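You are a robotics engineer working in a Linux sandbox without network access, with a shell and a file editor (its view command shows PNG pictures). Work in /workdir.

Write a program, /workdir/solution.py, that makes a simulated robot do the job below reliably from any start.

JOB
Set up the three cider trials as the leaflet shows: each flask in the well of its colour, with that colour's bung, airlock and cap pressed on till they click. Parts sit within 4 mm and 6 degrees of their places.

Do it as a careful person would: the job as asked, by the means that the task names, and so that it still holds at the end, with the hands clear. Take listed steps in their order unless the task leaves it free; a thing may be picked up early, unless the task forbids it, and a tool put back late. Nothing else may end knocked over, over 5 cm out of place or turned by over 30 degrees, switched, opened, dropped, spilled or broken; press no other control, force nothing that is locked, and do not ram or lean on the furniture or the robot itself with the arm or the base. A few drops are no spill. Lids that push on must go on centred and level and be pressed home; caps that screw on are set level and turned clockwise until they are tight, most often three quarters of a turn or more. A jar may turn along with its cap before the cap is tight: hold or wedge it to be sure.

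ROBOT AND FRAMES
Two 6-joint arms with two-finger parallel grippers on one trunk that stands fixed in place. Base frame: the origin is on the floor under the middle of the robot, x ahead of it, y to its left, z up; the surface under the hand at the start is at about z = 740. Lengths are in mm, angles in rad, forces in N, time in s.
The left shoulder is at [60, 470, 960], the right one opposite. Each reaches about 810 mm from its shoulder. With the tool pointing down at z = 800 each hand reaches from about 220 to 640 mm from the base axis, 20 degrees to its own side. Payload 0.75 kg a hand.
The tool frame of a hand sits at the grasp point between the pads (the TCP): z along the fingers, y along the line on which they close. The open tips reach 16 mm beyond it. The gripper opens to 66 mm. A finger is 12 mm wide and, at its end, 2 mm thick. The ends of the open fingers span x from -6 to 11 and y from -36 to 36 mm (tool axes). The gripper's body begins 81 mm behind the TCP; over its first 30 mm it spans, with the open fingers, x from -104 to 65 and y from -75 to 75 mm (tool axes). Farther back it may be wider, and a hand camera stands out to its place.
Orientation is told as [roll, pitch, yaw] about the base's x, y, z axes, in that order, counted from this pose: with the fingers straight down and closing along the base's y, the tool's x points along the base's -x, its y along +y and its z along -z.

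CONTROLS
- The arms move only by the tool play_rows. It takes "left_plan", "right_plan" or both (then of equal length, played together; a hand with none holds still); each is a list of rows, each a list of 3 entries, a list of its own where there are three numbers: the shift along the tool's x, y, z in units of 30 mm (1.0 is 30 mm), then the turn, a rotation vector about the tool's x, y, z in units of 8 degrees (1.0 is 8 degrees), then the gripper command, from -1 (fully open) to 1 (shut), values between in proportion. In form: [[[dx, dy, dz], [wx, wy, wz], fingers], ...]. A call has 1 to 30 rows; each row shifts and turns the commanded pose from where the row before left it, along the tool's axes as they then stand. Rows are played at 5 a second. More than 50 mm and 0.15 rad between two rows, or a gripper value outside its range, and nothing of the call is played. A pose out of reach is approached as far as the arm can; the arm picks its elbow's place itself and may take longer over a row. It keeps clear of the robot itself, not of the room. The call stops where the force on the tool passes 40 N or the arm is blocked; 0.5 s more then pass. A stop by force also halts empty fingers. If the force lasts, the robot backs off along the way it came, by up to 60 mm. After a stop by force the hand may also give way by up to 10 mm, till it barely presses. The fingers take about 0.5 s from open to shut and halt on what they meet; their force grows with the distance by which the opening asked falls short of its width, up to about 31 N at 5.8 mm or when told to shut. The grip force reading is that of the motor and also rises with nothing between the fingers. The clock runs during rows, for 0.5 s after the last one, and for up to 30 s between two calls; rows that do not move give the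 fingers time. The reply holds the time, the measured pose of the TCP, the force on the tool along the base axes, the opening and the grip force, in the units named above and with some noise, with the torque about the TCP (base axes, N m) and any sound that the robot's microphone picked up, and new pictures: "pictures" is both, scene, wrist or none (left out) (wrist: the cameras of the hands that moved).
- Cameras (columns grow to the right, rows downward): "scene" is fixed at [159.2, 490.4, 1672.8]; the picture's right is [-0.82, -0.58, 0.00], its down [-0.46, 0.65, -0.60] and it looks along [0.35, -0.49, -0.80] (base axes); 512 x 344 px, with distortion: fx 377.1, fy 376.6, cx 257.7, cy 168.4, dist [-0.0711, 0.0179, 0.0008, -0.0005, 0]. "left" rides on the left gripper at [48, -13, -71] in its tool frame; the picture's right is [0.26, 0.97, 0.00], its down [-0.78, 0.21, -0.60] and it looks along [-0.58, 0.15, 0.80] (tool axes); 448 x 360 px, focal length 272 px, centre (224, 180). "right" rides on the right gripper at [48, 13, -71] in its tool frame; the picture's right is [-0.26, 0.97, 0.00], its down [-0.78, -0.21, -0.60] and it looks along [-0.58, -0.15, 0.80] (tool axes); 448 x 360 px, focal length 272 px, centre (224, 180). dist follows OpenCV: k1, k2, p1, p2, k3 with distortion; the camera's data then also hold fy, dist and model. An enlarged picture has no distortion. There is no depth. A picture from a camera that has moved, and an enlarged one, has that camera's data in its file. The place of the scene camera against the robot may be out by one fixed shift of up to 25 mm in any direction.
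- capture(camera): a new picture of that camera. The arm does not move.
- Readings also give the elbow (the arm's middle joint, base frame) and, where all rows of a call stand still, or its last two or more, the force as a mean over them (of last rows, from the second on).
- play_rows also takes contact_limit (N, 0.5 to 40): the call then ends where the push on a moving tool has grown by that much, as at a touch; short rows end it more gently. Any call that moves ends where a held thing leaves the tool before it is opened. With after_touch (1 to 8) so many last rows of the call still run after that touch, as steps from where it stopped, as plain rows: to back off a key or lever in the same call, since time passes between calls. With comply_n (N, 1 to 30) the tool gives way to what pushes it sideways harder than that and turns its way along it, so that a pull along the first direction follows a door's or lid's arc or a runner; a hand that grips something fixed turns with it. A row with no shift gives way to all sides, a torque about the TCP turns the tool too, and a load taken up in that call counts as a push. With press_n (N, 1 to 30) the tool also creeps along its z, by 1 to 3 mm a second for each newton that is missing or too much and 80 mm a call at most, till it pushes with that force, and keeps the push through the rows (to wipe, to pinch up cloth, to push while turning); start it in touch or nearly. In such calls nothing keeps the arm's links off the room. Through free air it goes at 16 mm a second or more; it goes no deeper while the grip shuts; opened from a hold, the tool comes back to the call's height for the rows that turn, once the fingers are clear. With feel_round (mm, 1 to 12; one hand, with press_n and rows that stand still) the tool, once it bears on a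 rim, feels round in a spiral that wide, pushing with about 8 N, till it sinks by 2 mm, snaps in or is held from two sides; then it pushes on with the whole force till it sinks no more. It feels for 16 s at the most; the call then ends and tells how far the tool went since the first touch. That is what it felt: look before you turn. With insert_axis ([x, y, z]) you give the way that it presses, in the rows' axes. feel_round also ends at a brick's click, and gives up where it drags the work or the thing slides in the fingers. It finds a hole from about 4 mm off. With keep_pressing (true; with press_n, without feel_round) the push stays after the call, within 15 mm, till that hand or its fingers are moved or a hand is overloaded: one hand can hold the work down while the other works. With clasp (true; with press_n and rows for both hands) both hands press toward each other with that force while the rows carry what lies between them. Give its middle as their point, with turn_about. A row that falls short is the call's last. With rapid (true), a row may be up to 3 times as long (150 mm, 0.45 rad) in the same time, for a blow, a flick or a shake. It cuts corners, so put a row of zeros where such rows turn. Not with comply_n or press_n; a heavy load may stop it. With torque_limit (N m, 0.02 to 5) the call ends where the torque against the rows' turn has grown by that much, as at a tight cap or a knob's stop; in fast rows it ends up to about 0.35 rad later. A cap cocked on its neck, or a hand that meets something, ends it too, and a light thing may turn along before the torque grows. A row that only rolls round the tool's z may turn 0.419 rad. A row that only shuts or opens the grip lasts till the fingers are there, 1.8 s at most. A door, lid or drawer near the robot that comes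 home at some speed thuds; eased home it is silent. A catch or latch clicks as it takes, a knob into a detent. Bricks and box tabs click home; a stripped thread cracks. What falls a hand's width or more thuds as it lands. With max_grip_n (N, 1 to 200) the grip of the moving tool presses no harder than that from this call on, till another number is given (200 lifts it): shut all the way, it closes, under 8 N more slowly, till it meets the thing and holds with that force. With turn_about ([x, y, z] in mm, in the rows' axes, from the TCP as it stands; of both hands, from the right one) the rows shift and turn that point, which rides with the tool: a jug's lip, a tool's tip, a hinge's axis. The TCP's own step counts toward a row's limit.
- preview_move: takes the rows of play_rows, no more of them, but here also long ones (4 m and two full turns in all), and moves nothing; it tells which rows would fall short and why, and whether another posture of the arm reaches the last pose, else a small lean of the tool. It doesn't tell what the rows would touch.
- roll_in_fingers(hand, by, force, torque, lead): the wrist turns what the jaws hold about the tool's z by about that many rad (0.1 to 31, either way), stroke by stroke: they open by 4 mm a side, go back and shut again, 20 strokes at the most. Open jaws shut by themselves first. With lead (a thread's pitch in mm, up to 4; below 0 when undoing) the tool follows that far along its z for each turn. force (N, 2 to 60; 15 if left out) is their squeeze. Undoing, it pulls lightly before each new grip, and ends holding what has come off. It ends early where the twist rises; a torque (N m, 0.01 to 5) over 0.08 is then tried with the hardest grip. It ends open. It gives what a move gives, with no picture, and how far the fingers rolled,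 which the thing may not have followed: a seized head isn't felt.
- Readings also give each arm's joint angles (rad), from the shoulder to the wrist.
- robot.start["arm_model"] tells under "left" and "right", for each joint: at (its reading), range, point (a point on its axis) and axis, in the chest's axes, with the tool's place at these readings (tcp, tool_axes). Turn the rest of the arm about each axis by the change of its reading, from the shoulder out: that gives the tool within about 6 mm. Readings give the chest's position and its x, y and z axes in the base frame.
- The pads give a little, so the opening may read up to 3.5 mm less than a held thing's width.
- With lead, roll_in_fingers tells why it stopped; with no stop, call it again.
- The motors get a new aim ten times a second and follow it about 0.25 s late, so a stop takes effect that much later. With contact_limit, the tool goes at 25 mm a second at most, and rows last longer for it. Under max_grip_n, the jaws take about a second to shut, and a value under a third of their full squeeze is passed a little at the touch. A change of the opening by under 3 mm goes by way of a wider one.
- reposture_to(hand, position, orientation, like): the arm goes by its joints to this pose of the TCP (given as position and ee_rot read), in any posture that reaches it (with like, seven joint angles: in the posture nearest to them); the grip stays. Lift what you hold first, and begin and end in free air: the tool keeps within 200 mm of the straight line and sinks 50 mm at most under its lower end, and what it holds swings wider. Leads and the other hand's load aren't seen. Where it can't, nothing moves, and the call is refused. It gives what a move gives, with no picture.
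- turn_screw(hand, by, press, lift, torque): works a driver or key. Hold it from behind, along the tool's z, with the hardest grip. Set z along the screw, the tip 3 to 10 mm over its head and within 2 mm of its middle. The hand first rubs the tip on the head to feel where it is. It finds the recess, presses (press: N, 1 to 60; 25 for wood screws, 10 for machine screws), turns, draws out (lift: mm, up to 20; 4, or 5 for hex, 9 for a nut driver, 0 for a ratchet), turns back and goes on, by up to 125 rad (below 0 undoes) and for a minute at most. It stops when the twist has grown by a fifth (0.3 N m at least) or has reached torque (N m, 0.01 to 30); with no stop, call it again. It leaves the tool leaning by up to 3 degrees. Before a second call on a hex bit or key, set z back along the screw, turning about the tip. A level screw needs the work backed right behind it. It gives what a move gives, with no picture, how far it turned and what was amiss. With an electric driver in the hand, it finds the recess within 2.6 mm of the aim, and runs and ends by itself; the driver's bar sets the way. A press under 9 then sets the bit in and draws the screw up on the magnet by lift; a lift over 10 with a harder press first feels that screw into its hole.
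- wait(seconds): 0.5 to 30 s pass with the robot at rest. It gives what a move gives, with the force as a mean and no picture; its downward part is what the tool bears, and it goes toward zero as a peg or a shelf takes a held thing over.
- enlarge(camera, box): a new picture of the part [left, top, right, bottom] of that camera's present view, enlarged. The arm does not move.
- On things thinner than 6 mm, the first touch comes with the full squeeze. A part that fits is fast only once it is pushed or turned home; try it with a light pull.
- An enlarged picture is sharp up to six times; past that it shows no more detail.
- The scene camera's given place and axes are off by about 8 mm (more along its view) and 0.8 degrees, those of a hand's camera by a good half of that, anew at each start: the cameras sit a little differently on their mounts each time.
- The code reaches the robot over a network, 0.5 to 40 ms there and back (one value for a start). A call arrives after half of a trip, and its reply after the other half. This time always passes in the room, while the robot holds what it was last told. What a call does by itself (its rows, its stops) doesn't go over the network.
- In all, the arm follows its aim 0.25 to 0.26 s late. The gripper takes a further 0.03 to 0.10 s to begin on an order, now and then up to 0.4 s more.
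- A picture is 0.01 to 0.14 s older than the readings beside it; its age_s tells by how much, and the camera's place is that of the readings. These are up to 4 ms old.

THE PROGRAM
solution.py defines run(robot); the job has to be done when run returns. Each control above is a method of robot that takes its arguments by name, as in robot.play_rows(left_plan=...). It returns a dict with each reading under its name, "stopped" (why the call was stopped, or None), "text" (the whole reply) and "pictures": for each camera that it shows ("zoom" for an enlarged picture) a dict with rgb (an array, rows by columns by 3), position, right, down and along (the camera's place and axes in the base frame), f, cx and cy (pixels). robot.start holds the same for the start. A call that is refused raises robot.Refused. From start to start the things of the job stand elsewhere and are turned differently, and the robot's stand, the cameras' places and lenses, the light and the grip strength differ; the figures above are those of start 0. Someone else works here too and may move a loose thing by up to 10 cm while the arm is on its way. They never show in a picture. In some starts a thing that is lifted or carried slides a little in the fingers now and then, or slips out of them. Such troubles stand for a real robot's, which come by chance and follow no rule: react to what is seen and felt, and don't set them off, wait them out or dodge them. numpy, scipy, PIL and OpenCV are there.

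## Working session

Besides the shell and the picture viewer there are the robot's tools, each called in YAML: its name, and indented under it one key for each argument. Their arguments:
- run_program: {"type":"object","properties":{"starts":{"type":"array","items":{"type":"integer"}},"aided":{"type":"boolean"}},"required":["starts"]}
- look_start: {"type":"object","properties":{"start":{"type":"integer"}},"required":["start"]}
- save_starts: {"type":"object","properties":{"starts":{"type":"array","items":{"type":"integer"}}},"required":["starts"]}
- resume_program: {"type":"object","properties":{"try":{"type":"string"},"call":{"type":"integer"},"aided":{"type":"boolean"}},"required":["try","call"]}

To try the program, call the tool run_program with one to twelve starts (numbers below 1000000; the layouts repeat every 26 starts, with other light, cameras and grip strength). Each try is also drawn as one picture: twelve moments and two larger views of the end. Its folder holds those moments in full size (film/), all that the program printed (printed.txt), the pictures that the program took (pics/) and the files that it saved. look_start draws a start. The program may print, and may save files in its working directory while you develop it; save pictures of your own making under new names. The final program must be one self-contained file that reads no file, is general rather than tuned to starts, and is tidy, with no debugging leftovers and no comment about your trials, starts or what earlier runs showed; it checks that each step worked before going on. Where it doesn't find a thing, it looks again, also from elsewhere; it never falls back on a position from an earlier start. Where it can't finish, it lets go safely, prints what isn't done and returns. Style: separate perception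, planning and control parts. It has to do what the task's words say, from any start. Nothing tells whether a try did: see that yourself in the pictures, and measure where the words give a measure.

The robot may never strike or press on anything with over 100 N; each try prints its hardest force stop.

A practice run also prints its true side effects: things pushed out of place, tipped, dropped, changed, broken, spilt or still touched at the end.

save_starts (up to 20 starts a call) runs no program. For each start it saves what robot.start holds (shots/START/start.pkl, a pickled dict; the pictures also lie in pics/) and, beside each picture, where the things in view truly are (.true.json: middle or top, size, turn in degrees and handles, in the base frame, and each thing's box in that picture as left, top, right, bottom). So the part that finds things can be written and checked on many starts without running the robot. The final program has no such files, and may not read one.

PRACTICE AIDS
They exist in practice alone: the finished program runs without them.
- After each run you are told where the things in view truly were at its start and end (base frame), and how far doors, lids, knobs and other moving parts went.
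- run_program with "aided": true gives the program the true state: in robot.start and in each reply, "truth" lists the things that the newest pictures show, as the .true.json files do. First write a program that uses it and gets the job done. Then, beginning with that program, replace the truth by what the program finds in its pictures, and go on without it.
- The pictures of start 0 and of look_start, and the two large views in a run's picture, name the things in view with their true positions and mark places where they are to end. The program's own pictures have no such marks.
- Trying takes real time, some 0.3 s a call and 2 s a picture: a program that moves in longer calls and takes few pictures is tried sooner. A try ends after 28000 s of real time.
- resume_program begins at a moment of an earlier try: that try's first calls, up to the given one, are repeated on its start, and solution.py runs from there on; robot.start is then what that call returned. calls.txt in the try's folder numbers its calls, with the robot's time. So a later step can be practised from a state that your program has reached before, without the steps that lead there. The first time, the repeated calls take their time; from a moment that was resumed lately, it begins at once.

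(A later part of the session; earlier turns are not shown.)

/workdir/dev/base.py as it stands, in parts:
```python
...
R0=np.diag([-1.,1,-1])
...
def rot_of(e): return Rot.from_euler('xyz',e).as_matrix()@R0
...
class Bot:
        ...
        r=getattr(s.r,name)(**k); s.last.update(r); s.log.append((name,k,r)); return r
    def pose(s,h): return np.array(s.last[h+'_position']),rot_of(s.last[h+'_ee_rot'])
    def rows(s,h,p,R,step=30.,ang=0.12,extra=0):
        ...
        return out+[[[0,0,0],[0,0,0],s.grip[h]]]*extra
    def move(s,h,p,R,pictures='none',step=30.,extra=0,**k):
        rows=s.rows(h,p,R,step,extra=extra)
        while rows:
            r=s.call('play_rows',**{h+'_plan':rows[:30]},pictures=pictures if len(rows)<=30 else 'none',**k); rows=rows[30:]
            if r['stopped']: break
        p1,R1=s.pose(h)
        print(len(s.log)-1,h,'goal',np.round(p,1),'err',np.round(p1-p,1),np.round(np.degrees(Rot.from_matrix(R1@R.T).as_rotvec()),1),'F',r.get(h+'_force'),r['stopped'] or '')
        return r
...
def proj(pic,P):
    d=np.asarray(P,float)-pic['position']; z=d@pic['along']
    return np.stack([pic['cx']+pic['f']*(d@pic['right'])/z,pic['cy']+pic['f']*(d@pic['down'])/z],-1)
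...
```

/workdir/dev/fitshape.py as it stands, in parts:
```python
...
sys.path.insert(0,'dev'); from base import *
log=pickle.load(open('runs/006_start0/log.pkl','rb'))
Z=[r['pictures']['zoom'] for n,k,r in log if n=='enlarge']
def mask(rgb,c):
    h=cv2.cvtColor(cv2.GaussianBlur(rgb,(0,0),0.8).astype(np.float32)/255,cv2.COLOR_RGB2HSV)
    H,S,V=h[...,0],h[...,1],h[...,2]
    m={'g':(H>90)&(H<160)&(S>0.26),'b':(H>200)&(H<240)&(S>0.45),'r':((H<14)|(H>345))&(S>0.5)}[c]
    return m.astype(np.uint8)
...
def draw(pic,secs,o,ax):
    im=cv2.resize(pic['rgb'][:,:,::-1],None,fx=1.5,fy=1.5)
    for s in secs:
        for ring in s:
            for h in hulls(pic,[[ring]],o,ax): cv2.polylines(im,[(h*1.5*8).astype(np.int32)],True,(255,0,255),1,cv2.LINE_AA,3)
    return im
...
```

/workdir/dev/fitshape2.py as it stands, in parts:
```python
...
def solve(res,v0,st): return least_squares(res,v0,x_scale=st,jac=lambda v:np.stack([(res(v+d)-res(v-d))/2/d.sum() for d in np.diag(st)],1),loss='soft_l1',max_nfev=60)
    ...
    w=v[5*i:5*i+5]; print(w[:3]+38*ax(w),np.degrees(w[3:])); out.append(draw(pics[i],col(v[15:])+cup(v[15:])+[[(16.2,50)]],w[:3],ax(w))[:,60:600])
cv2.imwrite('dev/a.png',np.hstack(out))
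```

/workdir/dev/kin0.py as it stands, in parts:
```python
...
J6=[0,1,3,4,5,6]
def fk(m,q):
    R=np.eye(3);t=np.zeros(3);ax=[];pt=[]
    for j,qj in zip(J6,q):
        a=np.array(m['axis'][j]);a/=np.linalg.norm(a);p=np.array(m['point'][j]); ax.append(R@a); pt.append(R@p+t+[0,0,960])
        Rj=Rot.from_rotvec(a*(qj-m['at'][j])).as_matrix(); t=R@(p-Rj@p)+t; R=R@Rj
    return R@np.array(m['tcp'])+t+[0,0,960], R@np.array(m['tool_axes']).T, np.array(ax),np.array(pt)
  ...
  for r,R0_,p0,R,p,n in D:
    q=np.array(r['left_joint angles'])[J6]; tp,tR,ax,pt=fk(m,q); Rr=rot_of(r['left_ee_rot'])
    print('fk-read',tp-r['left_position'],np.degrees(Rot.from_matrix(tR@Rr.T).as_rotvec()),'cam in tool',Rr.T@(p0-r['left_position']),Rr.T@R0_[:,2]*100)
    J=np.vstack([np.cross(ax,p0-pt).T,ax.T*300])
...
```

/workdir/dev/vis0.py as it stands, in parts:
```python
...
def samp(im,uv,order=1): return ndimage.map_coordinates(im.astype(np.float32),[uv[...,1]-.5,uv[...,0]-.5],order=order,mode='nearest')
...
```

```bash
cd /workdir; cat > dev/grip.py <<'EOF'
import sys,pickle,json,glob; sys.path.insert(0,'dev')
from base import *
from scipy import ndimage
log=pickle.load(open('runs/006_start0/log.pkl','rb'))
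last={};out=[]
for n,k,r in log:
    last.update(r)
    if n=='enlarge' and last['clock']>45:
        pic=r['pictures']['zoom']; p=np.array(last['left_position']); R=rot_of(last['left_ee_rot'])
        print('view dir in tool',R.T@(p-R[:,2]*80-pic['position']))
        d=R.T@(p-pic['position']); ax=0 if abs(d[1])>abs(d[0]) else 1
        a,z=np.meshgrid(np.arange(-130,110,1/3),np.arange(-200,40,1/3)); P=np.zeros(a.shape+(3,)); P[...,ax]=a; P[...,2]=z
        uv=proj(pic,p+P@R.T); im=cv2.remap(pic['rgb'][:,:,::-1],uv[...,0].astype(np.float32)-.5,uv[...,1].astype(np.float32)-.5,cv2.INTER_CUBIC)
        im=(255*(im/255.)**0.55).astype(np.uint8)
        for g in range(-120,110,20): cv2.line(im,((g+130)*3,0),((g+130)*3,720),(0,255,0),1); cv2.putText(im,str(g),((g+130)*3+2,715),0,.4,(0,0,255))
        for g in range(-200,40,20): cv2.line(im,(0,(g+200)*3),(720,(g+200)*3),(0,255,0),1); cv2.putText(im,str(g),(2,(g+200)*3-2),0,.4,(0,0,255))
        out.append(im)
cv2.imwrite('dev/a.png',np.hstack(out))
for f in glob.glob('shots/*/pics/*.true.json'):
    for t in json.load(open(f))['things']:
        if 'leaflet' in t['name']: print(f.split('/')[1],t)
EOF
python3 dev/grip.py | cut -c1-220 | head -12
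```

```text
view dir in tool [377.83114904 131.28894947  20.8339455 ]
5 {'name': 'cider trial leaflet', 'centre': [791.0, -93.0, 873.0], 'size': [420.0, 193.0, 265.0], 'yaw': -95.0, 'tilt': 0, 'foot_top_z': [740.0, 1005.0], 'box': [145, 75, 244, 198]}
5 {'name': 'cider trial leaflet', 'centre': [791.0, -93.0, 873.0], 'size': [420.0, 193.0, 265.0], 'yaw': -95.0, 'tilt': 0, 'foot_top_z': [740.0, 1005.0], 'box': [206, 238, 443, 360]}
5 {'name': 'cider trial leaflet', 'centre': [791.0, -93.0, 873.0], 'size': [420.0, 193.0, 265.0], 'yaw': -95.0, 'tilt': 0, 'foot_top_z': [740.0, 1005.0], 'box': [0, 239, 155, 360]}
2 {'name': 'cider trial leaflet', 'centre': [800.0, -45.0, 873.0], 'size': [420.0, 193.0, 265.0], 'yaw': -95.0, 'tilt': 0, 'foot_top_z': [740.0, 1005.0], 'box': [103, 66, 219, 211]}
2 {'name': 'cider trial leaflet', 'centre': [800.0, -45.0, 873.0], 'size': [420.0, 193.0, 265.0], 'yaw': -95.0, 'tilt': 0, 'foot_top_z': [740.0, 1005.0], 'box': [196, 242, 409, 360]}
2 {'name': 'cider trial leaflet', 'centre': [800.0, -45.0, 873.0], 'size': [420.0, 193.0, 265.0], 'yaw': -95.0, 'tilt': 0, 'foot_top_z': [740.0, 1005.0], 'box': [2, 234, 204, 360]}
25 {'name': 'cider trial leaflet', 'centre': [756.0, -104.0, 873.0], 'size': [420.0, 193.0, 265.0], 'yaw': -103.0, 'tilt': 0, 'foot_top_z': [740.0, 1005.0], 'box': [320, 68, 448, 226]}
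25 {'name': 'cider trial leaflet', 'centre': [756.0, -104.0, 873.0], 'size': [420.0, 193.0, 265.0], 'yaw': -103.0, 'tilt': 0, 'foot_top_z': [740.0, 1005.0], 'box': [105, 277, 406, 360]}
25 {'name': 'cider trial leaflet', 'centre': [756.0, -104.0, 873.0], 'size': [420.0, 193.0, 265.0], 'yaw': -103.0, 'tilt': 0, 'foot_top_z': [740.0, 1005.0], 'box': [0, 211, 78, 360]}
18 {'name': 'cider trial leaflet', 'centre': [777.0, 89.0, 873.0], 'size': [420.0, 193.0, 265.0], 'yaw': -85.0, 'tilt': 0, 'foot_top_z': [740.0, 1005.0], 'box': [118, 62, 240, 209]}
18 {'name': 'cider trial leaflet', 'centre': [777.0, 89.0, 873.0], 'size': [420.0, 193.0, 265.0], 'yaw': -85.0, 'tilt': 0, 'foot_top_z': [740.0, 1005.0], 'box': [260, 236, 437, 360]}
```

View /workdir/dev/a.png

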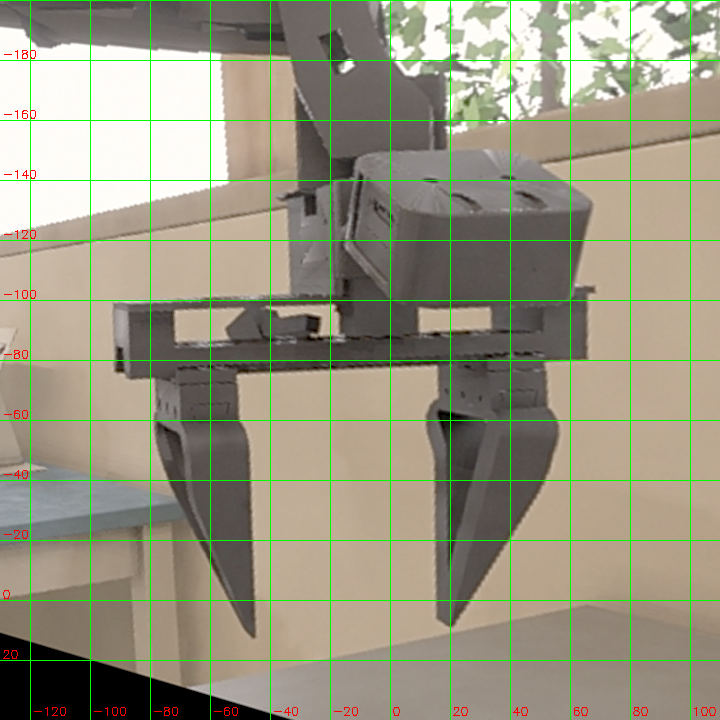

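```bash
cd /workdir; sed -i "s/last\['clock'\]>45/r is [x for m,_,x in log if m=='enlarge'][-2]/" dev/grip.py; python3 dev/grip.py | head -1; cp dev/a.png dev/g.png
cat > dev/fitflask.py <<'EOF'
import sys; sys.path.insert(0,'dev')
from fitshape import *
np.set_printoptions(suppress=True,precision=2)
pic=Z[5]; o=np.array([560,-334,740.])
# band outline from its mask, then unwarp on the plane through the axis
m=mask(pic['rgb'],'r'); m=cv2.morphologyEx(m,cv2.MORPH_CLOSE,np.ones((7,7)))
cv2.imwrite('dev/m.png',m*255)
a=np.linspace(0,2*np.pi,360,endpoint=False); c=np.c_[np.cos(a),np.sin(a),0*a]
def dist(P,pts): uv=proj(pic,P); return np.sqrt(((uv[None]-pts[:,None])**2).sum(2)).min(1)
off=np.array([896,360])
L={'b0':np.array([(1045,457),(1080,431),(1120,417),(1170,414),(1205,424)]),'b1':np.array([(1056,516),(1090,486),(1130,468),(1180,462),(1219,474)]),
   'foam':np.array([(1073,540),(1100,511),(1150,495),(1200,495),(1222,510),(1180,550),(1110,563)]),'lip':np.array([(1136,650),(1160,657),(1195,651),(1214,636),(1180,631),(1150,639)]),
   'foot':np.array([(1040,405),(1060,377),(1085,363)])}
def res(v):
    oo=v[:3]; r=[]
    for k,rad,z in(('b0',40.2,v[3]),('b1',40.2,v[4]),('foam',v[5],v[6]),('lip',v[7],130),('foot',40,3)):
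        r.append(dist(oo+rad*c+[0,0,z],(L[k]-off).astype(float)))
    return np.r_[np.concatenate(r),(v[:3]-o)*.1]
s=least_squares(res,np.r_[o,35,55,37,72,17],diff_step=1e-4); print(s.x,s.fun.std()); v=s.x
im=draw(pic,[[(40.2,v[3]),(40.2,v[4]),(v[5],v[6]),(v[7],130),(40,3),(40,78),(17,100)]],v[:3],np.array([0,0,1.]))
g=cv2.imread('dev/g.png'); im=cv2.resize(im,(int(720*im.shape[1]/im.shape[0]),720)); cv2.imwrite('dev/a.png',np.hstack([g,im]))
EOF
python3 dev/fitflask.py
```

```text
view dir in tool [-116.97970286  383.2252901     7.12098569]
[ 547.18 -323.04  744.77   34.89   60.03   36.97   72.82   23.39] 1.6156268383709758
```

View /workdir/dev/a.png

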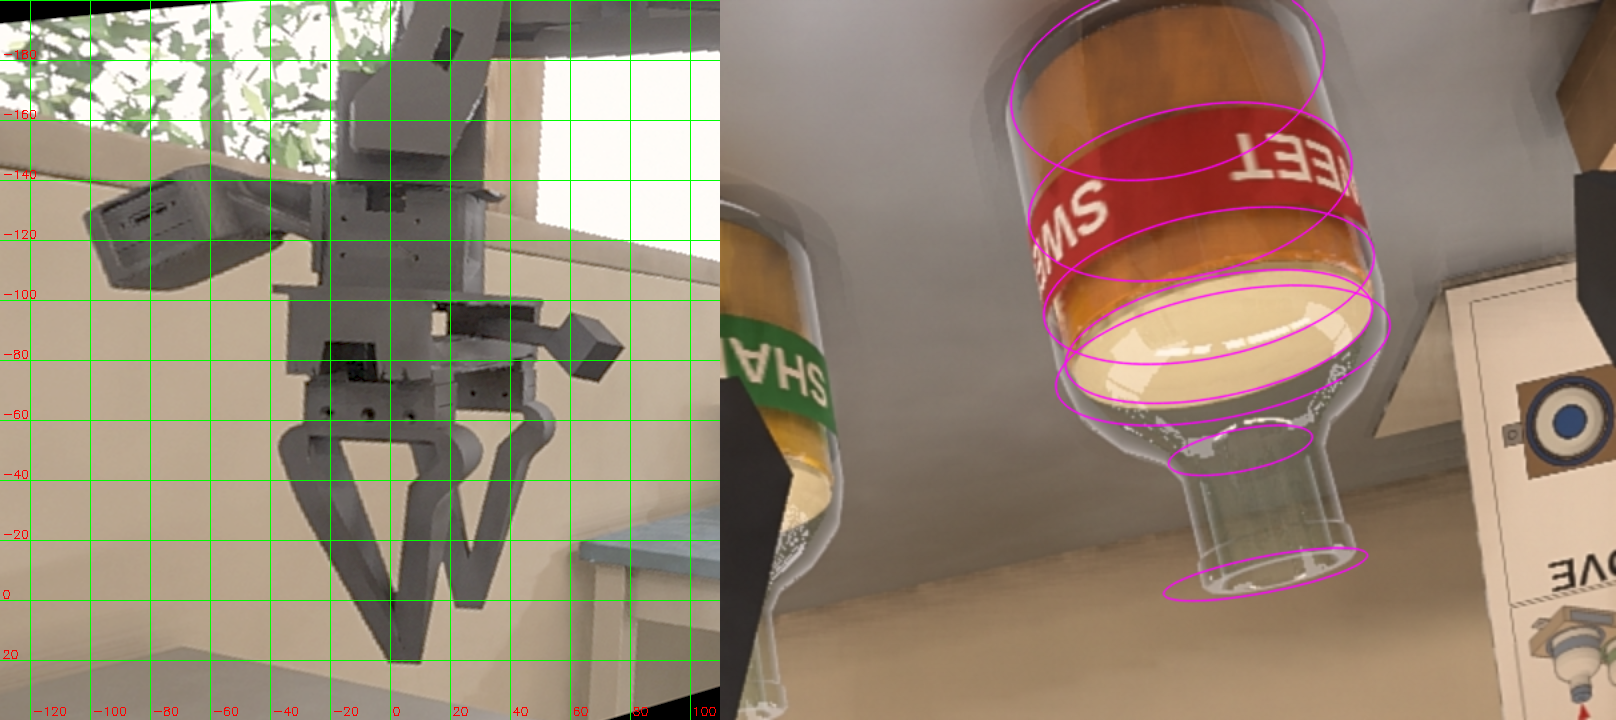

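```bash
cd /workdir; cat > dev/fric.py <<'EOF'
import sys,pickle; sys.path.insert(0,'dev')
from kin0 import *
log=pickle.load(open('runs/005_start0/log.pkl','rb')); m=log[0][2]['arm_model']['left']
def ik(p,R,q):
    q=q.copy()
    for i in range(20):
        tp,tR,ax,pt=fk(m,q); e=np.r_[p-tp,Rot.from_matrix(R@tR.T).as_rotvec()*200]
        q+=np.linalg.solve(np.vstack([np.cross(ax,tp-pt).T,ax.T*200]),e)
    return q
p=np.array(log[0][2]['left_position'])+[2,-2.5,7]; R=R0.copy(); qp=np.array(m['at'])[J6]; qcp=ik(p,R,qp)
for n,k,r in log[1:]:
    if 'left_plan' not in k: continue
    for d,w,g in k['left_plan']: p=p+R@np.array(d)*30; R=R@Rot.from_rotvec(np.array(w)*np.radians(8)).as_matrix()
    q=np.array(r['left_joint angles'])[J6]; qc=ik(p,R,q); tp,tR,ax,pt=fk(m,q)
    tau=np.cross(ax,tp-pt)@np.array(r['left_force'])/1000+ax@np.array(r['left_moment'])
    print('dqc',np.round((qc-qcp)*1000).astype(int),'dq',np.round((q-qp)*1000).astype(int),'lag',np.round((qc-q)*1000).astype(int),'tau',tau); qp=q; qcp=qc
EOF
python3 dev/fric.py
```

```text
dqc [0 0 0 0 0 0] dq [ 0 -1 -1  1 -2  1] lag [  0  -1 -21  -1   5   2] tau [ 0.24  0.19  0.11  0.11 -0.07 -0.01]
dqc [0 0 0 0 0 0] dq [0 0 0 0 1 0] lag [  0  -1 -21  -1   4   2] tau [-0.32 -0.07  0.05 -0.14  0.05  0.02]
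dqc [ -38  219  -36    0 -201 -732] dq [ -37  213  -26    0 -199 -733] lag [ -1   5 -31  -1   2   3] tau [ 0.26 -0.1   1.14  0.1   0.94 -0.  ]
dqc [ -34  177 -163    0  -21  -34] dq [ -34  170 -145    0  -35  -35] lag [ -1  12 -49  -2  16   4] tau [0.44 0.53 1.52 0.14 1.   0.02]
dqc [-184  -49   36    2   17 -968] dq [-184  -14   14    0   25 -962] lag [ -1 -23 -27   0   8  -2] tau [-0.07  0.27 -0.3  -0.01 -0.41  0.03]
dqc [ -94  257 -496    0  219 -887] dq [ -94  228 -482    1  216 -888] lag [ -1   6 -41  -1  11   0] tau [0.37 0.09 0.85 0.12 0.88 0.03]
dqc [ -18 -162  366   67 -532 -563] dq [ -16 -124  336   69 -516 -566] lag [ -3 -32 -11  -3  -5   2] tau [-0.05  0.22 -1.15  0.03 -1.03  0.02]
dqc [ 100  -63   24  -27 -163 -590] dq [  91  -70   36  -25 -173 -586] lag [  6 -25 -22  -5   5  -1] tau [-0.69  0.58 -0.61 -0.13 -0.71  0.08]
dqc [ -66 -125  312   23   -7 1129] dq [ -59 -122  300   18    0 1115] lag [ -1 -27 -10   1  -2  13] tau [-0.06 -0.23 -1.07 -0.03 -0.66 -0.02]
dqc [ 304 -157  228 -110  107 1949] dq [ 298 -166  232 -105  105 1955] lag [  5 -18 -14  -4   0   7] tau [-0.04 -0.15 -1.36 -0.14 -0.84 -0.1 ]
dqc [ 204  308 -496 -123  286  911] dq [ 210  288 -481 -124  284  914] lag [ -1   2 -29  -3   2   4] tau [-0.28 -0.08  1.13 -0.01  0.94  0.  ]
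dqc [ 147  -86  198 -196 -128  243] dq [ 148  -64  190 -190 -131  238] lag [ -2 -20 -21  -9   5   9] tau [ 0.39  0.5  -0.78  0.05 -0.81  0.  ]
dqc [-105  281 -597  186  415  291] dq [-105  244 -562  181  403  295] lag [ -2  17 -55  -4  17   5] tau [-0.06  1.    1.78  0.14  1.28 -0.03]
dqc [-142   22  -28  177   10 -577] dq [-143   25  -31  175    9 -566] lag [  0  14 -53  -2  19  -6] tau [-0.37  0.52  1.33 -0.16  1.1   0.05]
dqc [-17 -21  39  -1 -15 751] dq [-10   1  19  -2  -7 733] lag [ -7  -8 -32  -1  11  12] tau [-0.09 -0.8  -1.18 -0.02 -0.81 -0.02]
dqc [ -74  -39    2  -47 -228  654] dq [ -79  -22   -2  -40 -218  658] lag [ -3 -25 -28  -8   1   8] tau [ 0.03  0.92  0.61  0.01  0.16 -0.06]
dqc [-111 -106  229    6 -413  504] dq [-112 -108  225    7 -412  496] lag [ -1 -23 -24  -9   0  16] tau [-0.46 -0.08 -1.6  -0.18 -1.28 -0.05]
dqc [  278    85  -278   -60   479 -1041] dq [  274    45  -239   -66   450 -1021] lag [  3  17 -63  -4  28  -4] tau [-0.15  0.86  1.64  0.09  1.24  0.04]
dqc [ -481  -534  1097   314  -488 -2707] dq [ -479  -498  1044   317  -457 -2725] lag [  2 -20 -10  -7  -2  14] tau [ 0.06  0.24 -1.06  0.11 -0.72  0.03]
dqc [ 392 -231  350 -436 -340 1200] dq [ 387 -240  349 -431 -342 1191] lag [  7 -11  -9 -12  -1  23] tau [-0.21  0.1  -0.57 -0.13 -0.27 -0.04]
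dqc [ -138   792 -1417   261  1299  -294] dq [ -126   787 -1410   244  1300  -273] lag [ -5  -6 -16   4  -2   2] tau [0.17 0.14 1.24 0.01 1.2  0.04]
dqc [  32 -356  610  -32 -513   24] dq [  23 -341  605  -26 -513   14] lag [  4 -20 -11  -2  -2  12] tau [ 0.06  0.23 -1.02  0.05 -0.86 -0.01]
dqc [  9 -13  -6  -5   8  12] dq [ 7 -8  0 -3  7  9] lag [  7 -25 -18  -4  -1  15] tau [ 0.03  0.55 -0.02  0.04 -0.31 -0.03]
dqc [ 2 -3 -5 -2  0  2] dq [ 2 -6  0 -2  0  2] lag [  7 -23 -23  -4  -1  15] tau [ 0.18  0.55  0.09  0.06 -0.2  -0.08]
dqc [ 1  3 -6  0  1  1] dq [ 0 -1 -7  0  2  2] lag [  8 -19 -21  -4  -2  15] tau [-0.32  0.66  0.44 -0.17 -0.01 -0.04]
dqc [-2  2 -4  0  1 -2] dq [ 0  0 -1  0  0  0] lag [  7 -17 -24  -4  -1  13] tau [0.22 0.61 0.58 0.15 0.12 0.  ]
dqc [-2  2 -4  0  1 -2] dq [0 0 0 0 0 0] lag [  5 -14 -28  -4   1  11] tau [ 0.17  1.    1.05  0.05  0.3  -0.03]
dqc [-2  2 -4  0  1 -2] dq [ 0  0 -7  0  2  0] lag [  3 -12 -24  -4   0  10] tau [-0.02  0.8   1.15  0.03  0.47  0.02]
dqc [-3  5 -7  0  3 -3] dq [ 0  0 -7  0  1  0] lag [  0  -8 -25  -4   2   6] tau [ 0.32  0.61  0.89  0.11  0.36 -0.03]
dqc [ 2 -2  4  0 -1  2] dq [ 0  0 -2  0  2  0] lag [  2 -10 -19  -4  -2   8] tau [0.38 0.59 1.07 0.19 0.5  0.03]
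dqc [ 2 -2  4  0 -1  2] dq [ 0  0  0  0 -2  0] lag [  3 -12 -15  -4  -1  10] tau [ 0.13 -0.06 -0.12  0.06 -0.01 -0.01]
dqc [ 3 -5  7  0 -3  3] dq [ 0  0  3  0 -3  0] lag [  7 -17 -11  -4  -1  13] tau [ 0.16 -0.17 -1.14  0.14 -0.79  0.02]
dqc [ 3 -5  7  0 -3  3] dq [ 1  0  9  0 -2  1] lag [  9 -21 -13  -4  -1  15] tau [ 0.06 -0.13 -1.26  0.04 -0.89 -0.03]
dqc [ 0 -1 -5  0  6  0] dq [0 0 0 0 0 0] lag [  9 -23 -18  -4   5  15] tau [ 0.1  -0.03 -0.59  0.03 -0.49 -0.03]
dqc [ 0 -1 -5  0  6  0] dq [0 0 0 0 7 0] lag [  9 -24 -22  -4   4  15] tau [-0.37  0.64 -0.21 -0.17 -0.51 -0.02]
dqc [ 0 -1 -5  0  6  0] dq [ 0 -2 -3  0  7  0] lag [  9 -23 -24  -4   3  15] tau [ 0.02  0.57  0.39  0.01 -0.04 -0.05]
dqc [ 0  1  5  0 -6  0] dq [0 0 0 0 0 0] lag [  9 -22 -19  -4  -3  15] tau [-0.2  -0.15 -0.6  -0.07 -0.36 -0.02]
dqc [ 0  1  5  0 -6  0] dq [ 0  0  0  0 -7  0] lag [  9 -21 -15  -4  -2  15] tau [-0.17 -0.53 -1.18 -0.11 -0.63 -0.02]
dqc [ 0  1  5  0 -6  0] dq [ 0  0  0  0 -5  0] lag [  9 -19 -10  -4  -3  15] tau [ 0.48 -0.02 -0.7   0.18 -0.51 -0.03]
dqc [-3 -5  8  0 -3 -3] dq [ 0  0  3  0 -2  0] lag [  6 -24  -5  -4  -4  13] tau [ 0.25 -0.68 -1.4   0.1  -0.74  0.  ]
dqc [-3 -5  8  0 -3 -3] dq [ 0 -4 11  0 -3  0] lag [  3 -26  -8  -4  -4  10] tau [ 0.43 -0.27 -1.31  0.26 -0.87  0.03]
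dqc [ 3  5 -8  0  3  3] dq [0 0 0 0 0 0] lag [  6 -20 -16  -4  -1  13] tau [-0.37  0.53 -0.29 -0.17 -0.53 -0.02]
dqc [ 3  5 -8  0  3  3] dq [ 2  0 -4  0  3  0] lag [  7 -15 -20  -4  -1  15] tau [ 0.04  0.63  0.63  0.01  0.16 -0.05]
```

```bash
cd /workdir; cat > dev/fric2.py <<'EOF'
import sys,pickle; sys.path.insert(0,'dev')
from kin0 import *
log=pickle.load(open('runs/005_start0/log.pkl','rb')); m=log[0][2]['arm_model']['left']
def ik(p,R,q):
    q=q.copy()
    for i in range(8):
        tp,tR,ax,pt=fk(m,q); e=np.r_[p-tp,Rot.from_matrix(R@tR.T).as_rotvec()*200]
        q+=np.linalg.solve(np.vstack([np.cross(ax,tp-pt).T,ax.T*200]),e)
    return q
p=np.array(log[0][2]['left_position'])+[2,-2.5,7]; R=R0.copy(); qp=np.array(m['at'])[J6]; qcp=ik(p,R,qp)
for n,k,r in log[1:27]:
    if 'left_plan' not in k: continue
    for d,w,g in k['left_plan']: p=p+R@np.array(d)*30; R=R@Rot.from_rotvec(np.array(w)*np.radians(8)).as_matrix()
    q=np.array(r['left_joint angles'])[J6]; pm=np.array(r['left_position']); Rm=rot_of(r['left_ee_rot'])
    print(len(k['left_plan']),'cmd-meas',p-pm,np.degrees(Rot.from_matrix(R@Rm.T).as_rotvec()),'dq',np.sign(np.round((q-qp)*100)).astype(int),'reach',round(np.linalg.norm(pm[:2]-[60,470]))); qp=q
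EOF
python3 dev/fric2.py
```

```text
3 cmd-meas [ 2.  -2.4  7. ] [-0.8  -0.69  0.23] dq [0 0 0 0 0 0] reach 406
3 cmd-meas [ 2.  -2.4  7. ] [-0.8  -0.69  0.23] dq [0 0 0 0 0 0] reach 406
8 cmd-meas [ 5.84 -5.28  7.36] [-1.06 -0.99  0.23] dq [-1  1 -1  0 -1 -1] reach 459
4 cmd-meas [ 7.02 -6.26  8.34] [-0.83 -0.89  0.34] dq [-1  1 -1  0 -1 -1] reach 500
9 cmd-meas [ 5.2  -3.42 18.86] [-1.3  -1.92 -0.1 ] dq [-1 -1  1  0  1 -1] reach 492
9 cmd-meas [ 4.98 -2.42  9.29] [-0.63 -1.29  0.02] dq [-1  1 -1  0  1 -1] reach 554
8 cmd-meas [ 4.55 -0.43 22.7 ] [-1.23 -2.44  0.26] dq [-1 -1  1  1 -1 -1] reach 585
9 cmd-meas [ 1.31 -4.52 24.45] [-1.22 -2.27 -0.49] dq [ 1 -1  1 -1 -1 -1] reach 609
13 cmd-meas [ 3.98 -2.25 18.6 ] [-1.4  -1.83  0.71] dq [-1 -1  1  1  0  1] reach 535
16 cmd-meas [ 2.02 -4.69 12.54] [-1.29 -1.28  0.01] dq [ 1 -1  1 -1  1  1] reach 453
8 cmd-meas [ 3.85 -5.33  8.84] [-1.3  -0.79  0.29] dq [ 1  1 -1 -1  1  1] reach 525
4 cmd-meas [ 4.39 -4.79 17.23] [-1.95 -1.2   0.46] dq [ 1 -1  1 -1 -1  1] reach 507
7 cmd-meas [ 5.19 -5.39  8.23] [-1.17 -0.84  0.65] dq [-1  1 -1  1  1  1] reach 551
6 cmd-meas [ 4.51 -4.76  7.94] [-0.88 -0.77 -0.37] dq [-1  1 -1  1  1 -1] reach 554
9 cmd-meas [ 5.35 -1.01 14.17] [-1.24 -0.98  1.05] dq [-1  0  1  0 -1  1] reach 552
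9 cmd-meas [ 6.29 -1.65 24.77] [-2.11 -2.2   0.6 ] dq [-1 -1  0 -1 -1  1] reach 595
8 cmd-meas [ 4.98 -1.25 23.68] [-1.8  -1.95  0.78] dq [-1 -1  1  1 -1  1] reach 627
14 cmd-meas [ 2.05 -5.52 11.7 ] [-0.83 -0.8  -0.1 ] dq [ 1  1 -1 -1  1 -1] reach 590
20 cmd-meas [ 3.37 -2.04 10.87] [-0.67 -1.56  0.42] dq [-1 -1  1  1 -1 -1] reach 423
7 cmd-meas [ 1.09 -4.25  7.61] [-1.14 -0.82  0.41] dq [ 1 -1  1 -1 -1  1] reach 379
8 cmd-meas [ 3.41 -1.07  6.43] [-1.07 -0.74  0.29] dq [-1  1 -1  1  1 -1] reach 495
5 cmd-meas [ 1.2  -3.73 13.51] [-1.38 -1.38  0.4 ] dq [ 1 -1  1 -1 -1  1] reach 462
2 cmd-meas [ 1.42 -5.15 16.61] [-1.71 -1.78  0.39] dq [ 1 -1  0  0  1  1] reach 461
2 cmd-meas [ 1.72 -6.34 17.17] [-1.78 -1.87  0.38] dq [ 0 -1  0  0  0  0] reach 461
2 cmd-meas [ 1.5  -6.4  15.52] [-1.71 -1.78  0.38] dq [ 0  0 -1  0  0  0] reach 462
```

```bash
cd /workdir; cat > dev/fric3.py <<'EOF'
import sys,pickle; sys.path.insert(0,'dev')
from kin0 import *
log=pickle.load(open('runs/005_start0/log.pkl','rb')); m=log[0][2]['arm_model']['left']
p=np.array(log[0][2]['left_position']); R=R0.copy(); qp=np.array(m['at'])[J6]; A=[];y=[]
for n,k,r in log[1:24]:
    if 'left_plan' not in k: continue
    for d,w,g in k['left_plan']: p=p+R@np.array(d)*30; R=R@Rot.from_rotvec(np.array(w)*np.radians(8)).as_matrix()
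    q=np.array(r['left_joint angles'])[J6]; pm=np.array(r['left_position']); Rm=rot_of(r['left_ee_rot']); tp,tR,ax,pt=fk(m,q)
    dq=q-qp; qp=q
    if abs(dq).max()<.01: continue
    J=np.vstack([np.cross(ax,tp-pt).T,ax.T*200]); g=np.array([0,0,-1.])
    masses=[(1,(pt[1]+pt[2])/2,.8),(2,(pt[2]+pt[4])/2,.7),(5,tp-tR[:,2]*120,.8)]
    tau=np.array([sum(mm*np.cross(c-pt[j],g)@ax[j] for k,c,mm in masses if k>=j)*9.81/1000 for j in range(6)])
    A.append(np.c_[-np.eye(6)[:,:3],-(J*tau)[:,1:5]/1000,J*np.clip(dq/.02,-1,1)/1000]); y.append(np.r_[p-pm,Rot.from_matrix(R@Rm.T).as_rotvec()*200])
A=np.vstack(A);y=np.concatenate(y); x=np.linalg.lstsq(A,y,rcond=None)[0]; print('d0',x[:3],'sag mrad/Nm',x[3:7],'fric',x[7:],'rms',(y-A@x).reshape(-1,6).std(0))
EOF
python3 dev/fric3.py
```

```text
d0 [-0.48  0.18  8.87] sag mrad/Nm [ 3.56  1.48 28.01  5.87] fric [ 3.53 14.35  6.91  1.42  0.94  5.92] rms [0.8  1.11 1.31 0.56 0.5  0.75]
```

```bash
cd /workdir; python3 - <<'EOF'
import pickle, numpy as np, cv2
log=pickle.load(open('runs/006_start0/log.pkl','rb'))
ims=[]
for n,k,r in log[-5:]:
    im=r['pictures']['left']['rgb'][:,:,::-1]; im=(255*(im/255.)**0.6).astype(np.uint8); ims.append(im)
top=np.hstack([ims[4],ims[1],ims[3]])
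bot=cv2.resize(ims[4][70:230,60:396],None,fx=4,fy=4,interpolation=cv2.INTER_CUBIC)
cv2.imwrite('dev/a.png',np.vstack([top,bot]))
EOF
```

```text
(no output)
```

View /workdir/dev/a.png

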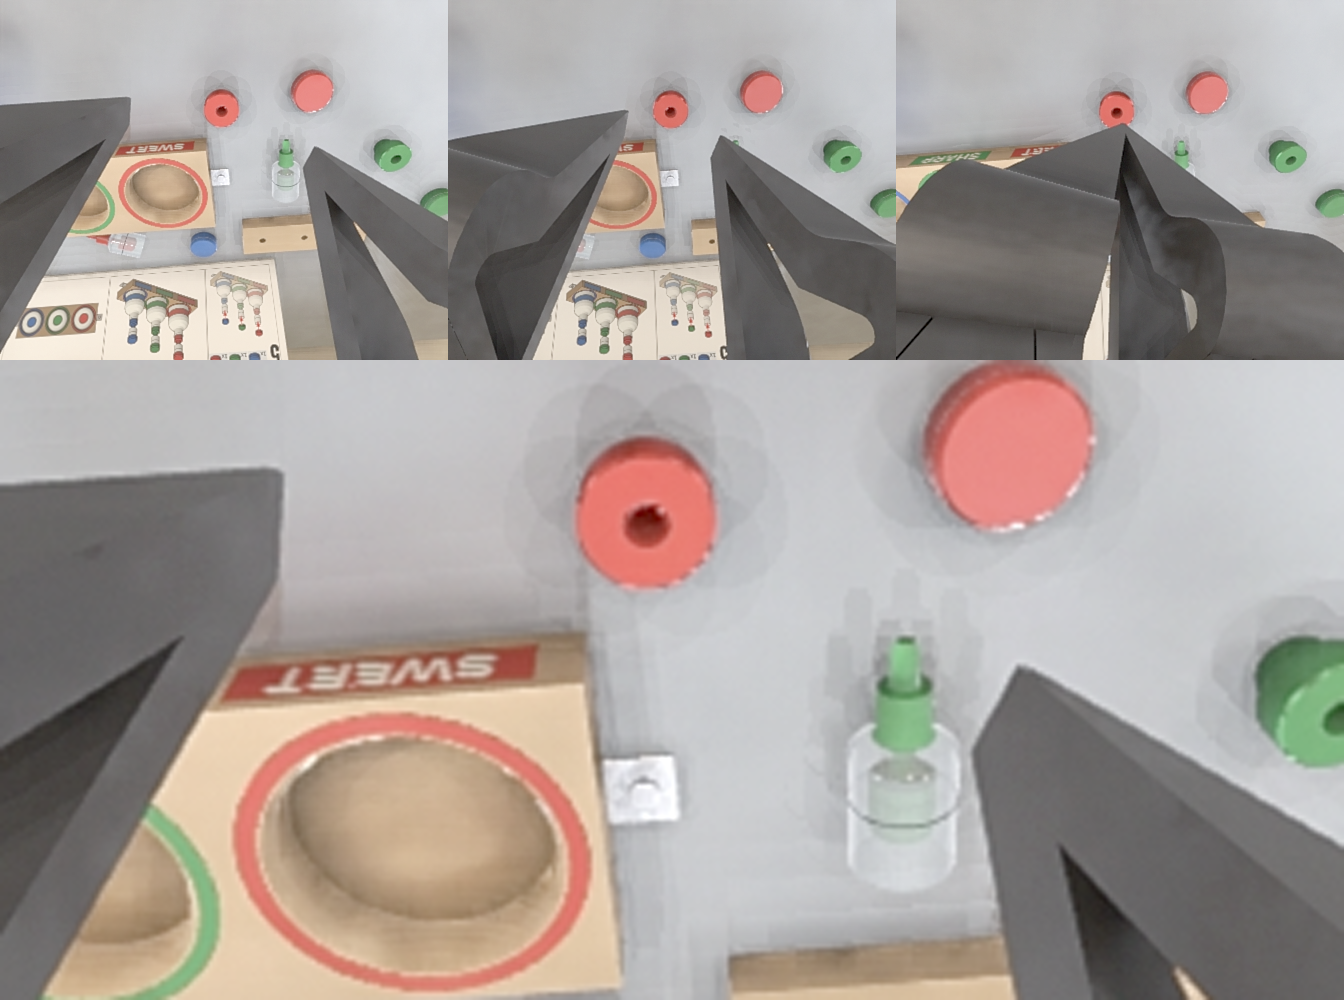

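```bash
cd /workdir; cat > dev/fitfinger.py <<'EOF'
import sys,pickle; sys.path.insert(0,'dev')
from base import *
from vis0 import samp
from scipy.optimize import least_squares
from scipy.sparse import lil_matrix
np.set_printoptions(suppress=True,precision=2,linewidth=200)
D=[]
def add(r,h,key):
    p=r['pictures'][h]; R=rot_of(r[h+'_ee_rot']); Rc=R.T@np.stack([p['right'],p['down'],p['along']],1)
    g=cv2.GaussianBlur(p['rgb'].astype(np.float32).max(2)/255,(0,0),.7)
    D.append(dict(g=g,R=Rc,p=np.array([48,-13 if h=='left' else 13,-70.7]),f=p['f'],o=r[h+'_opening'],key=key,h=h,rgb=p['rgb']))
keys=[]
for s in range(26):
    d=pickle.load(open(f'shots/{s}/start.pkl','rb'))
    for h in('left','right'): add(d,h,len(keys)); keys.append((s,h)); D[-1]['o']=66
log=pickle.load(open('runs/006_start0/log.pkl','rb'))
for n,k,r in log[-5:-2]: add(r,'left',0); D[-1]['R']=D[0]['R']
print(set(d['f'] for d in D))
def pts(m,o,side):
    x0,x1,t,xa,xb,xa2,xb2,T,dy,zt=m
    P=np.array([(x0,0,zt),(x1,0,zt),(x0,t,zt),(x1,t,zt),(xa,0,-24),(xb,0,-24),(xa2,T,-24),(xb2,T,-24)])
    P[:,1]=(P[:,1]+o/2+dy)*side; return P
def pr(d,x,P): q=(P-d['p']-x[:3])@(Rot.from_rotvec(x[3:]/100).as_matrix()@d['R']); return np.array([224,180])+d['f']*q[:,:2]/q[:,2:]
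def meas(d,x,m,rng):
    out=[]
    for side in(1,-1):
        P=pts(m,d['o'],side); uv=pr(d,x,P); h=cv2.convexHull(uv.astype(np.float32),returnPoints=False)[:,0]; c=uv[h].mean(0)
        for i,j in zip(h,np.roll(h,-1)):
            if i>3 and j>3: continue
            e=uv[j]-uv[i]; L=np.linalg.norm(e); n=np.array([e[1],-e[0]])/L; n*=np.sign(n@(uv[i]-c))
            w=np.linspace(.15,.85,4) if (i<4 and j<4) else np.linspace(.05,.7,8)
            if L<8: continue
            if i>3: w=1-w
            u=pr(d,x,P[i]*(1-w[:,None])+P[j]*w[:,None]); t=np.arange(-rng,rng+.1,.5); g=samp(d['g'],u[:,None]+n*t[None,:,None])
            gr=np.diff(np.log(g+.05),axis=1)*(g[:,:-1]<.42); k=np.clip(gr.argmax(1),3,len(t)-5); idx=k[:,None]+np.arange(-3,4); ww=np.maximum(np.take_along_axis(np.diff(g,axis=1),idx,1),0)**2
            off=(ww*(t[idx]+.25)).sum(1)/(ww.sum(1)+1e-9); ok=(gr.max(1)>.05)&(u[:,0]>3)&(u[:,0]<445)&(u[:,1]<357)
            out.append((side,i,j,w[ok],n,(u+n*off[:,None])[ok]))
    return out
def res(d,x,m,M):
    P={s:pts(m,d['o'],s) for s in(1,-1)}
    return np.concatenate([(pr(d,x,P[s][i]*(1-w[:,None])+P[s][j]*w[:,None])-e)@n for s,i,j,w,n,e in M])
m=np.array([-3,9,2,-19,22,-19,22,16,0,16.]); m0=m.copy(); X=np.zeros((len(keys),6)); sig=np.array([3,3,3,.6,.6,.6])
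for it,rng in enumerate((30,25,15,10,8,5,4,3)):
    M=[meas(d,X[d['key']],m,rng) for d in D]; sz=[len(res(d,X[d['key']],m,k)) for d,k in zip(D,M)]
    sp=lil_matrix((sum(sz)+X.size+10,10+X.size)); sp[:,:10]=1; o=0
    for d,n in zip(D,sz): sp[o:o+n,10+6*d['key']:16+6*d['key']]=1; o+=n
    for i in range(X.size): sp[o+i,10+i]=1
    ms=np.array([3,3,1,5,5,5,5,5,.3,1])*(1 if it>1 else .1)
    s=least_squares(lambda z:np.concatenate([np.arcsinh(res(d,z[10+6*d['key']:16+6*d['key']],z[:10],k)/(rng/4))*(rng/4) for d,k in zip(D,M)]+[(z[10:].reshape(-1,6)/sig).ravel(),(z[:10]-m0)/ms]),np.r_[m,X.ravel()],jac_sparsity=sp,max_nfev=15)
    m=s.x[:10]; X=s.x[10:].reshape(-1,6); print(rng,m,np.median(abs(s.fun)))
print('mean',X[::2].mean(0),X[1::2].mean(0),'std',X.std(0),'start0',X[0])
print(np.array([np.median(abs(res(d,X[d['key']],m,k))) for d,k in zip(D,M)]))
EOF
time python3 dev/fitfinger.py
```

```text
{271.6}
30 [ -1.54   7.52   1.95  -8.35  18.74 -19.    17.    14.55   0.16  16.4 ] 0.485771321780204
25 [ -2.38   7.39   1.69  -9.33  22.   -19.    17.29  12.97   0.17  16.16] 0.4112480160336038
15 [ -1.8    8.73  -0.61  -9.    22.36 -19.    16.49  17.76   0.83  18.12] 0.3518601386118563
10 [ -0.18   9.24  -2.78 -12.03  21.46 -19.    16.9   16.59   2.33  14.61] 0.1771468891353738
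8 [ -0.98   8.82  -2.25 -12.06  20.98 -19.    17.53  14.17   2.37  15.5 ] 0.2112741063362291
5 [ -0.56   8.96  -2.86 -12.72  20.77 -19.    17.45  14.67   2.68  15.  ] 0.1519267733025318
4 [ -0.72   9.04  -2.22 -11.67  20.69 -19.    17.65  14.09   2.15  15.03] 0.2022802217820543
3 [ -0.34   9.09  -2.96 -12.63  20.49 -19.    17.51  14.73   2.61  14.68] 0.1355563568563462
mean [ 0.32  0.81 -0.53  0.18 -0.01 -0.04] [-0.43 -1.56  0.16 -0.12 -0.01  0.04] std [3.51 2.48 3.95 0.36 0.25 0.46] start0 [-0.23  2.26 -0.85  1.12 -0.02 -0.85]
[0.23 0.21 0.12 0.12 0.17 0.13 0.11 0.16 0.07 0.11 0.11 0.07 0.08 0.23 0.14 0.12 0.13 0.15 0.13 0.14 0.12 0.09 0.12 0.2  0.15 0.11 0.1  0.08 0.12 0.13 0.09 0.1  0.15 0.13 0.1  0.07 0.15 0.08 0.2
 0.11 0.11 0.08 0.06 0.1  0.13 0.14 0.2  0.09 0.11 0.09 0.13 0.13 0.13 0.21 0.61]
real	0m14.865s
user	0m14.725s
sys	0m0.196s
```

```bash
cd /workdir; python3 - <<'EOF'
import pickle, numpy as np
log=pickle.load(open('runs/006_start0/log.pkl','rb'))
for i in (11,17,18,19,21):
    n,k,r=log[i]; print(i,[l for l in r['text'].split('\n') if not any(l.startswith(x) for x in('left_','right_','chest'))],r['left_joint angles'] if i<18 else r['right_joint angles'])
print([k for k in log[18][2]]); print([(k,) for k in log[-13][2]], log[-13][0])
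for n,k,r in log:
    if n=='capture': print(r.keys(),r['text']); break
EOF
```

```text
11 ['clock: 18.4', 'left hand out of reach, approached as far as the arm can: row 17 (row 17: joint 6 at its end (1 is at the shoulder); short by 3.0 mm and 0.105 rad)', "left joints allow a turn about the tool's z of: [6.109, 0.0]"] [0.709, 0.183, 0.0, 2.121, 0.161, 0.763, 3.053]
17 ['clock: 28.0', "left joints allow a turn about the tool's z of: [2.967, -2.967]"] [0.695, 0.274, 0.0, 1.632, 0.0, 1.262, 0.014]
18 ['clock: 30.0', "right hand out of reach, approached as far as the arm can: row 7 (row 7: the arm can't take that pose from this posture; short by 18.0 mm and 0.105 rad)", "right joints allow a turn about the tool's z of: [2.269, -4.014]"] [0.375, -0.182, 0.0, 2.545, -0.766, 0.115, 0.866]
19 ['clock: 30.8', "right hand out of reach, approached as far as the arm can: row 1 (row 1: the arm can't take that pose from this posture; short by 15.0 mm and 0.017 rad)", "right joints allow a turn about the tool's z of: [1.92, -4.363]"] [0.375, -0.166, 0.0, 2.553, -0.956, 0.086, 1.051]
21 ['clock: 32.7', "right joints allow a turn about the tool's z of: [2.793, -3.142]"] [0.281, -0.459, 0.0, 2.285, -0.038, 0.993, 0.119]
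['stopped', 'text', 'clock', 'left_position', 'left_ee_rot', 'left_force', 'left_moment', 'left_opening', 'left_gripper_force', 'left_joint angles', 'left_elbow', 'right_position', 'right_ee_rot', 'right_force', 'right_moment', 'right_opening', 'right_gripper_force', 'right_joint angles', 'right_elbow', 'right hand out of reach, approached as far as the arm can', "right joints allow a turn about the tool's z of", 'chest position', 'chest axes', 'pictures']
[('stopped',), ('text',), ('taken',), ('pictures',)] capture
dict_keys(['stopped', 'text', 'taken', 'pictures']) taken
```

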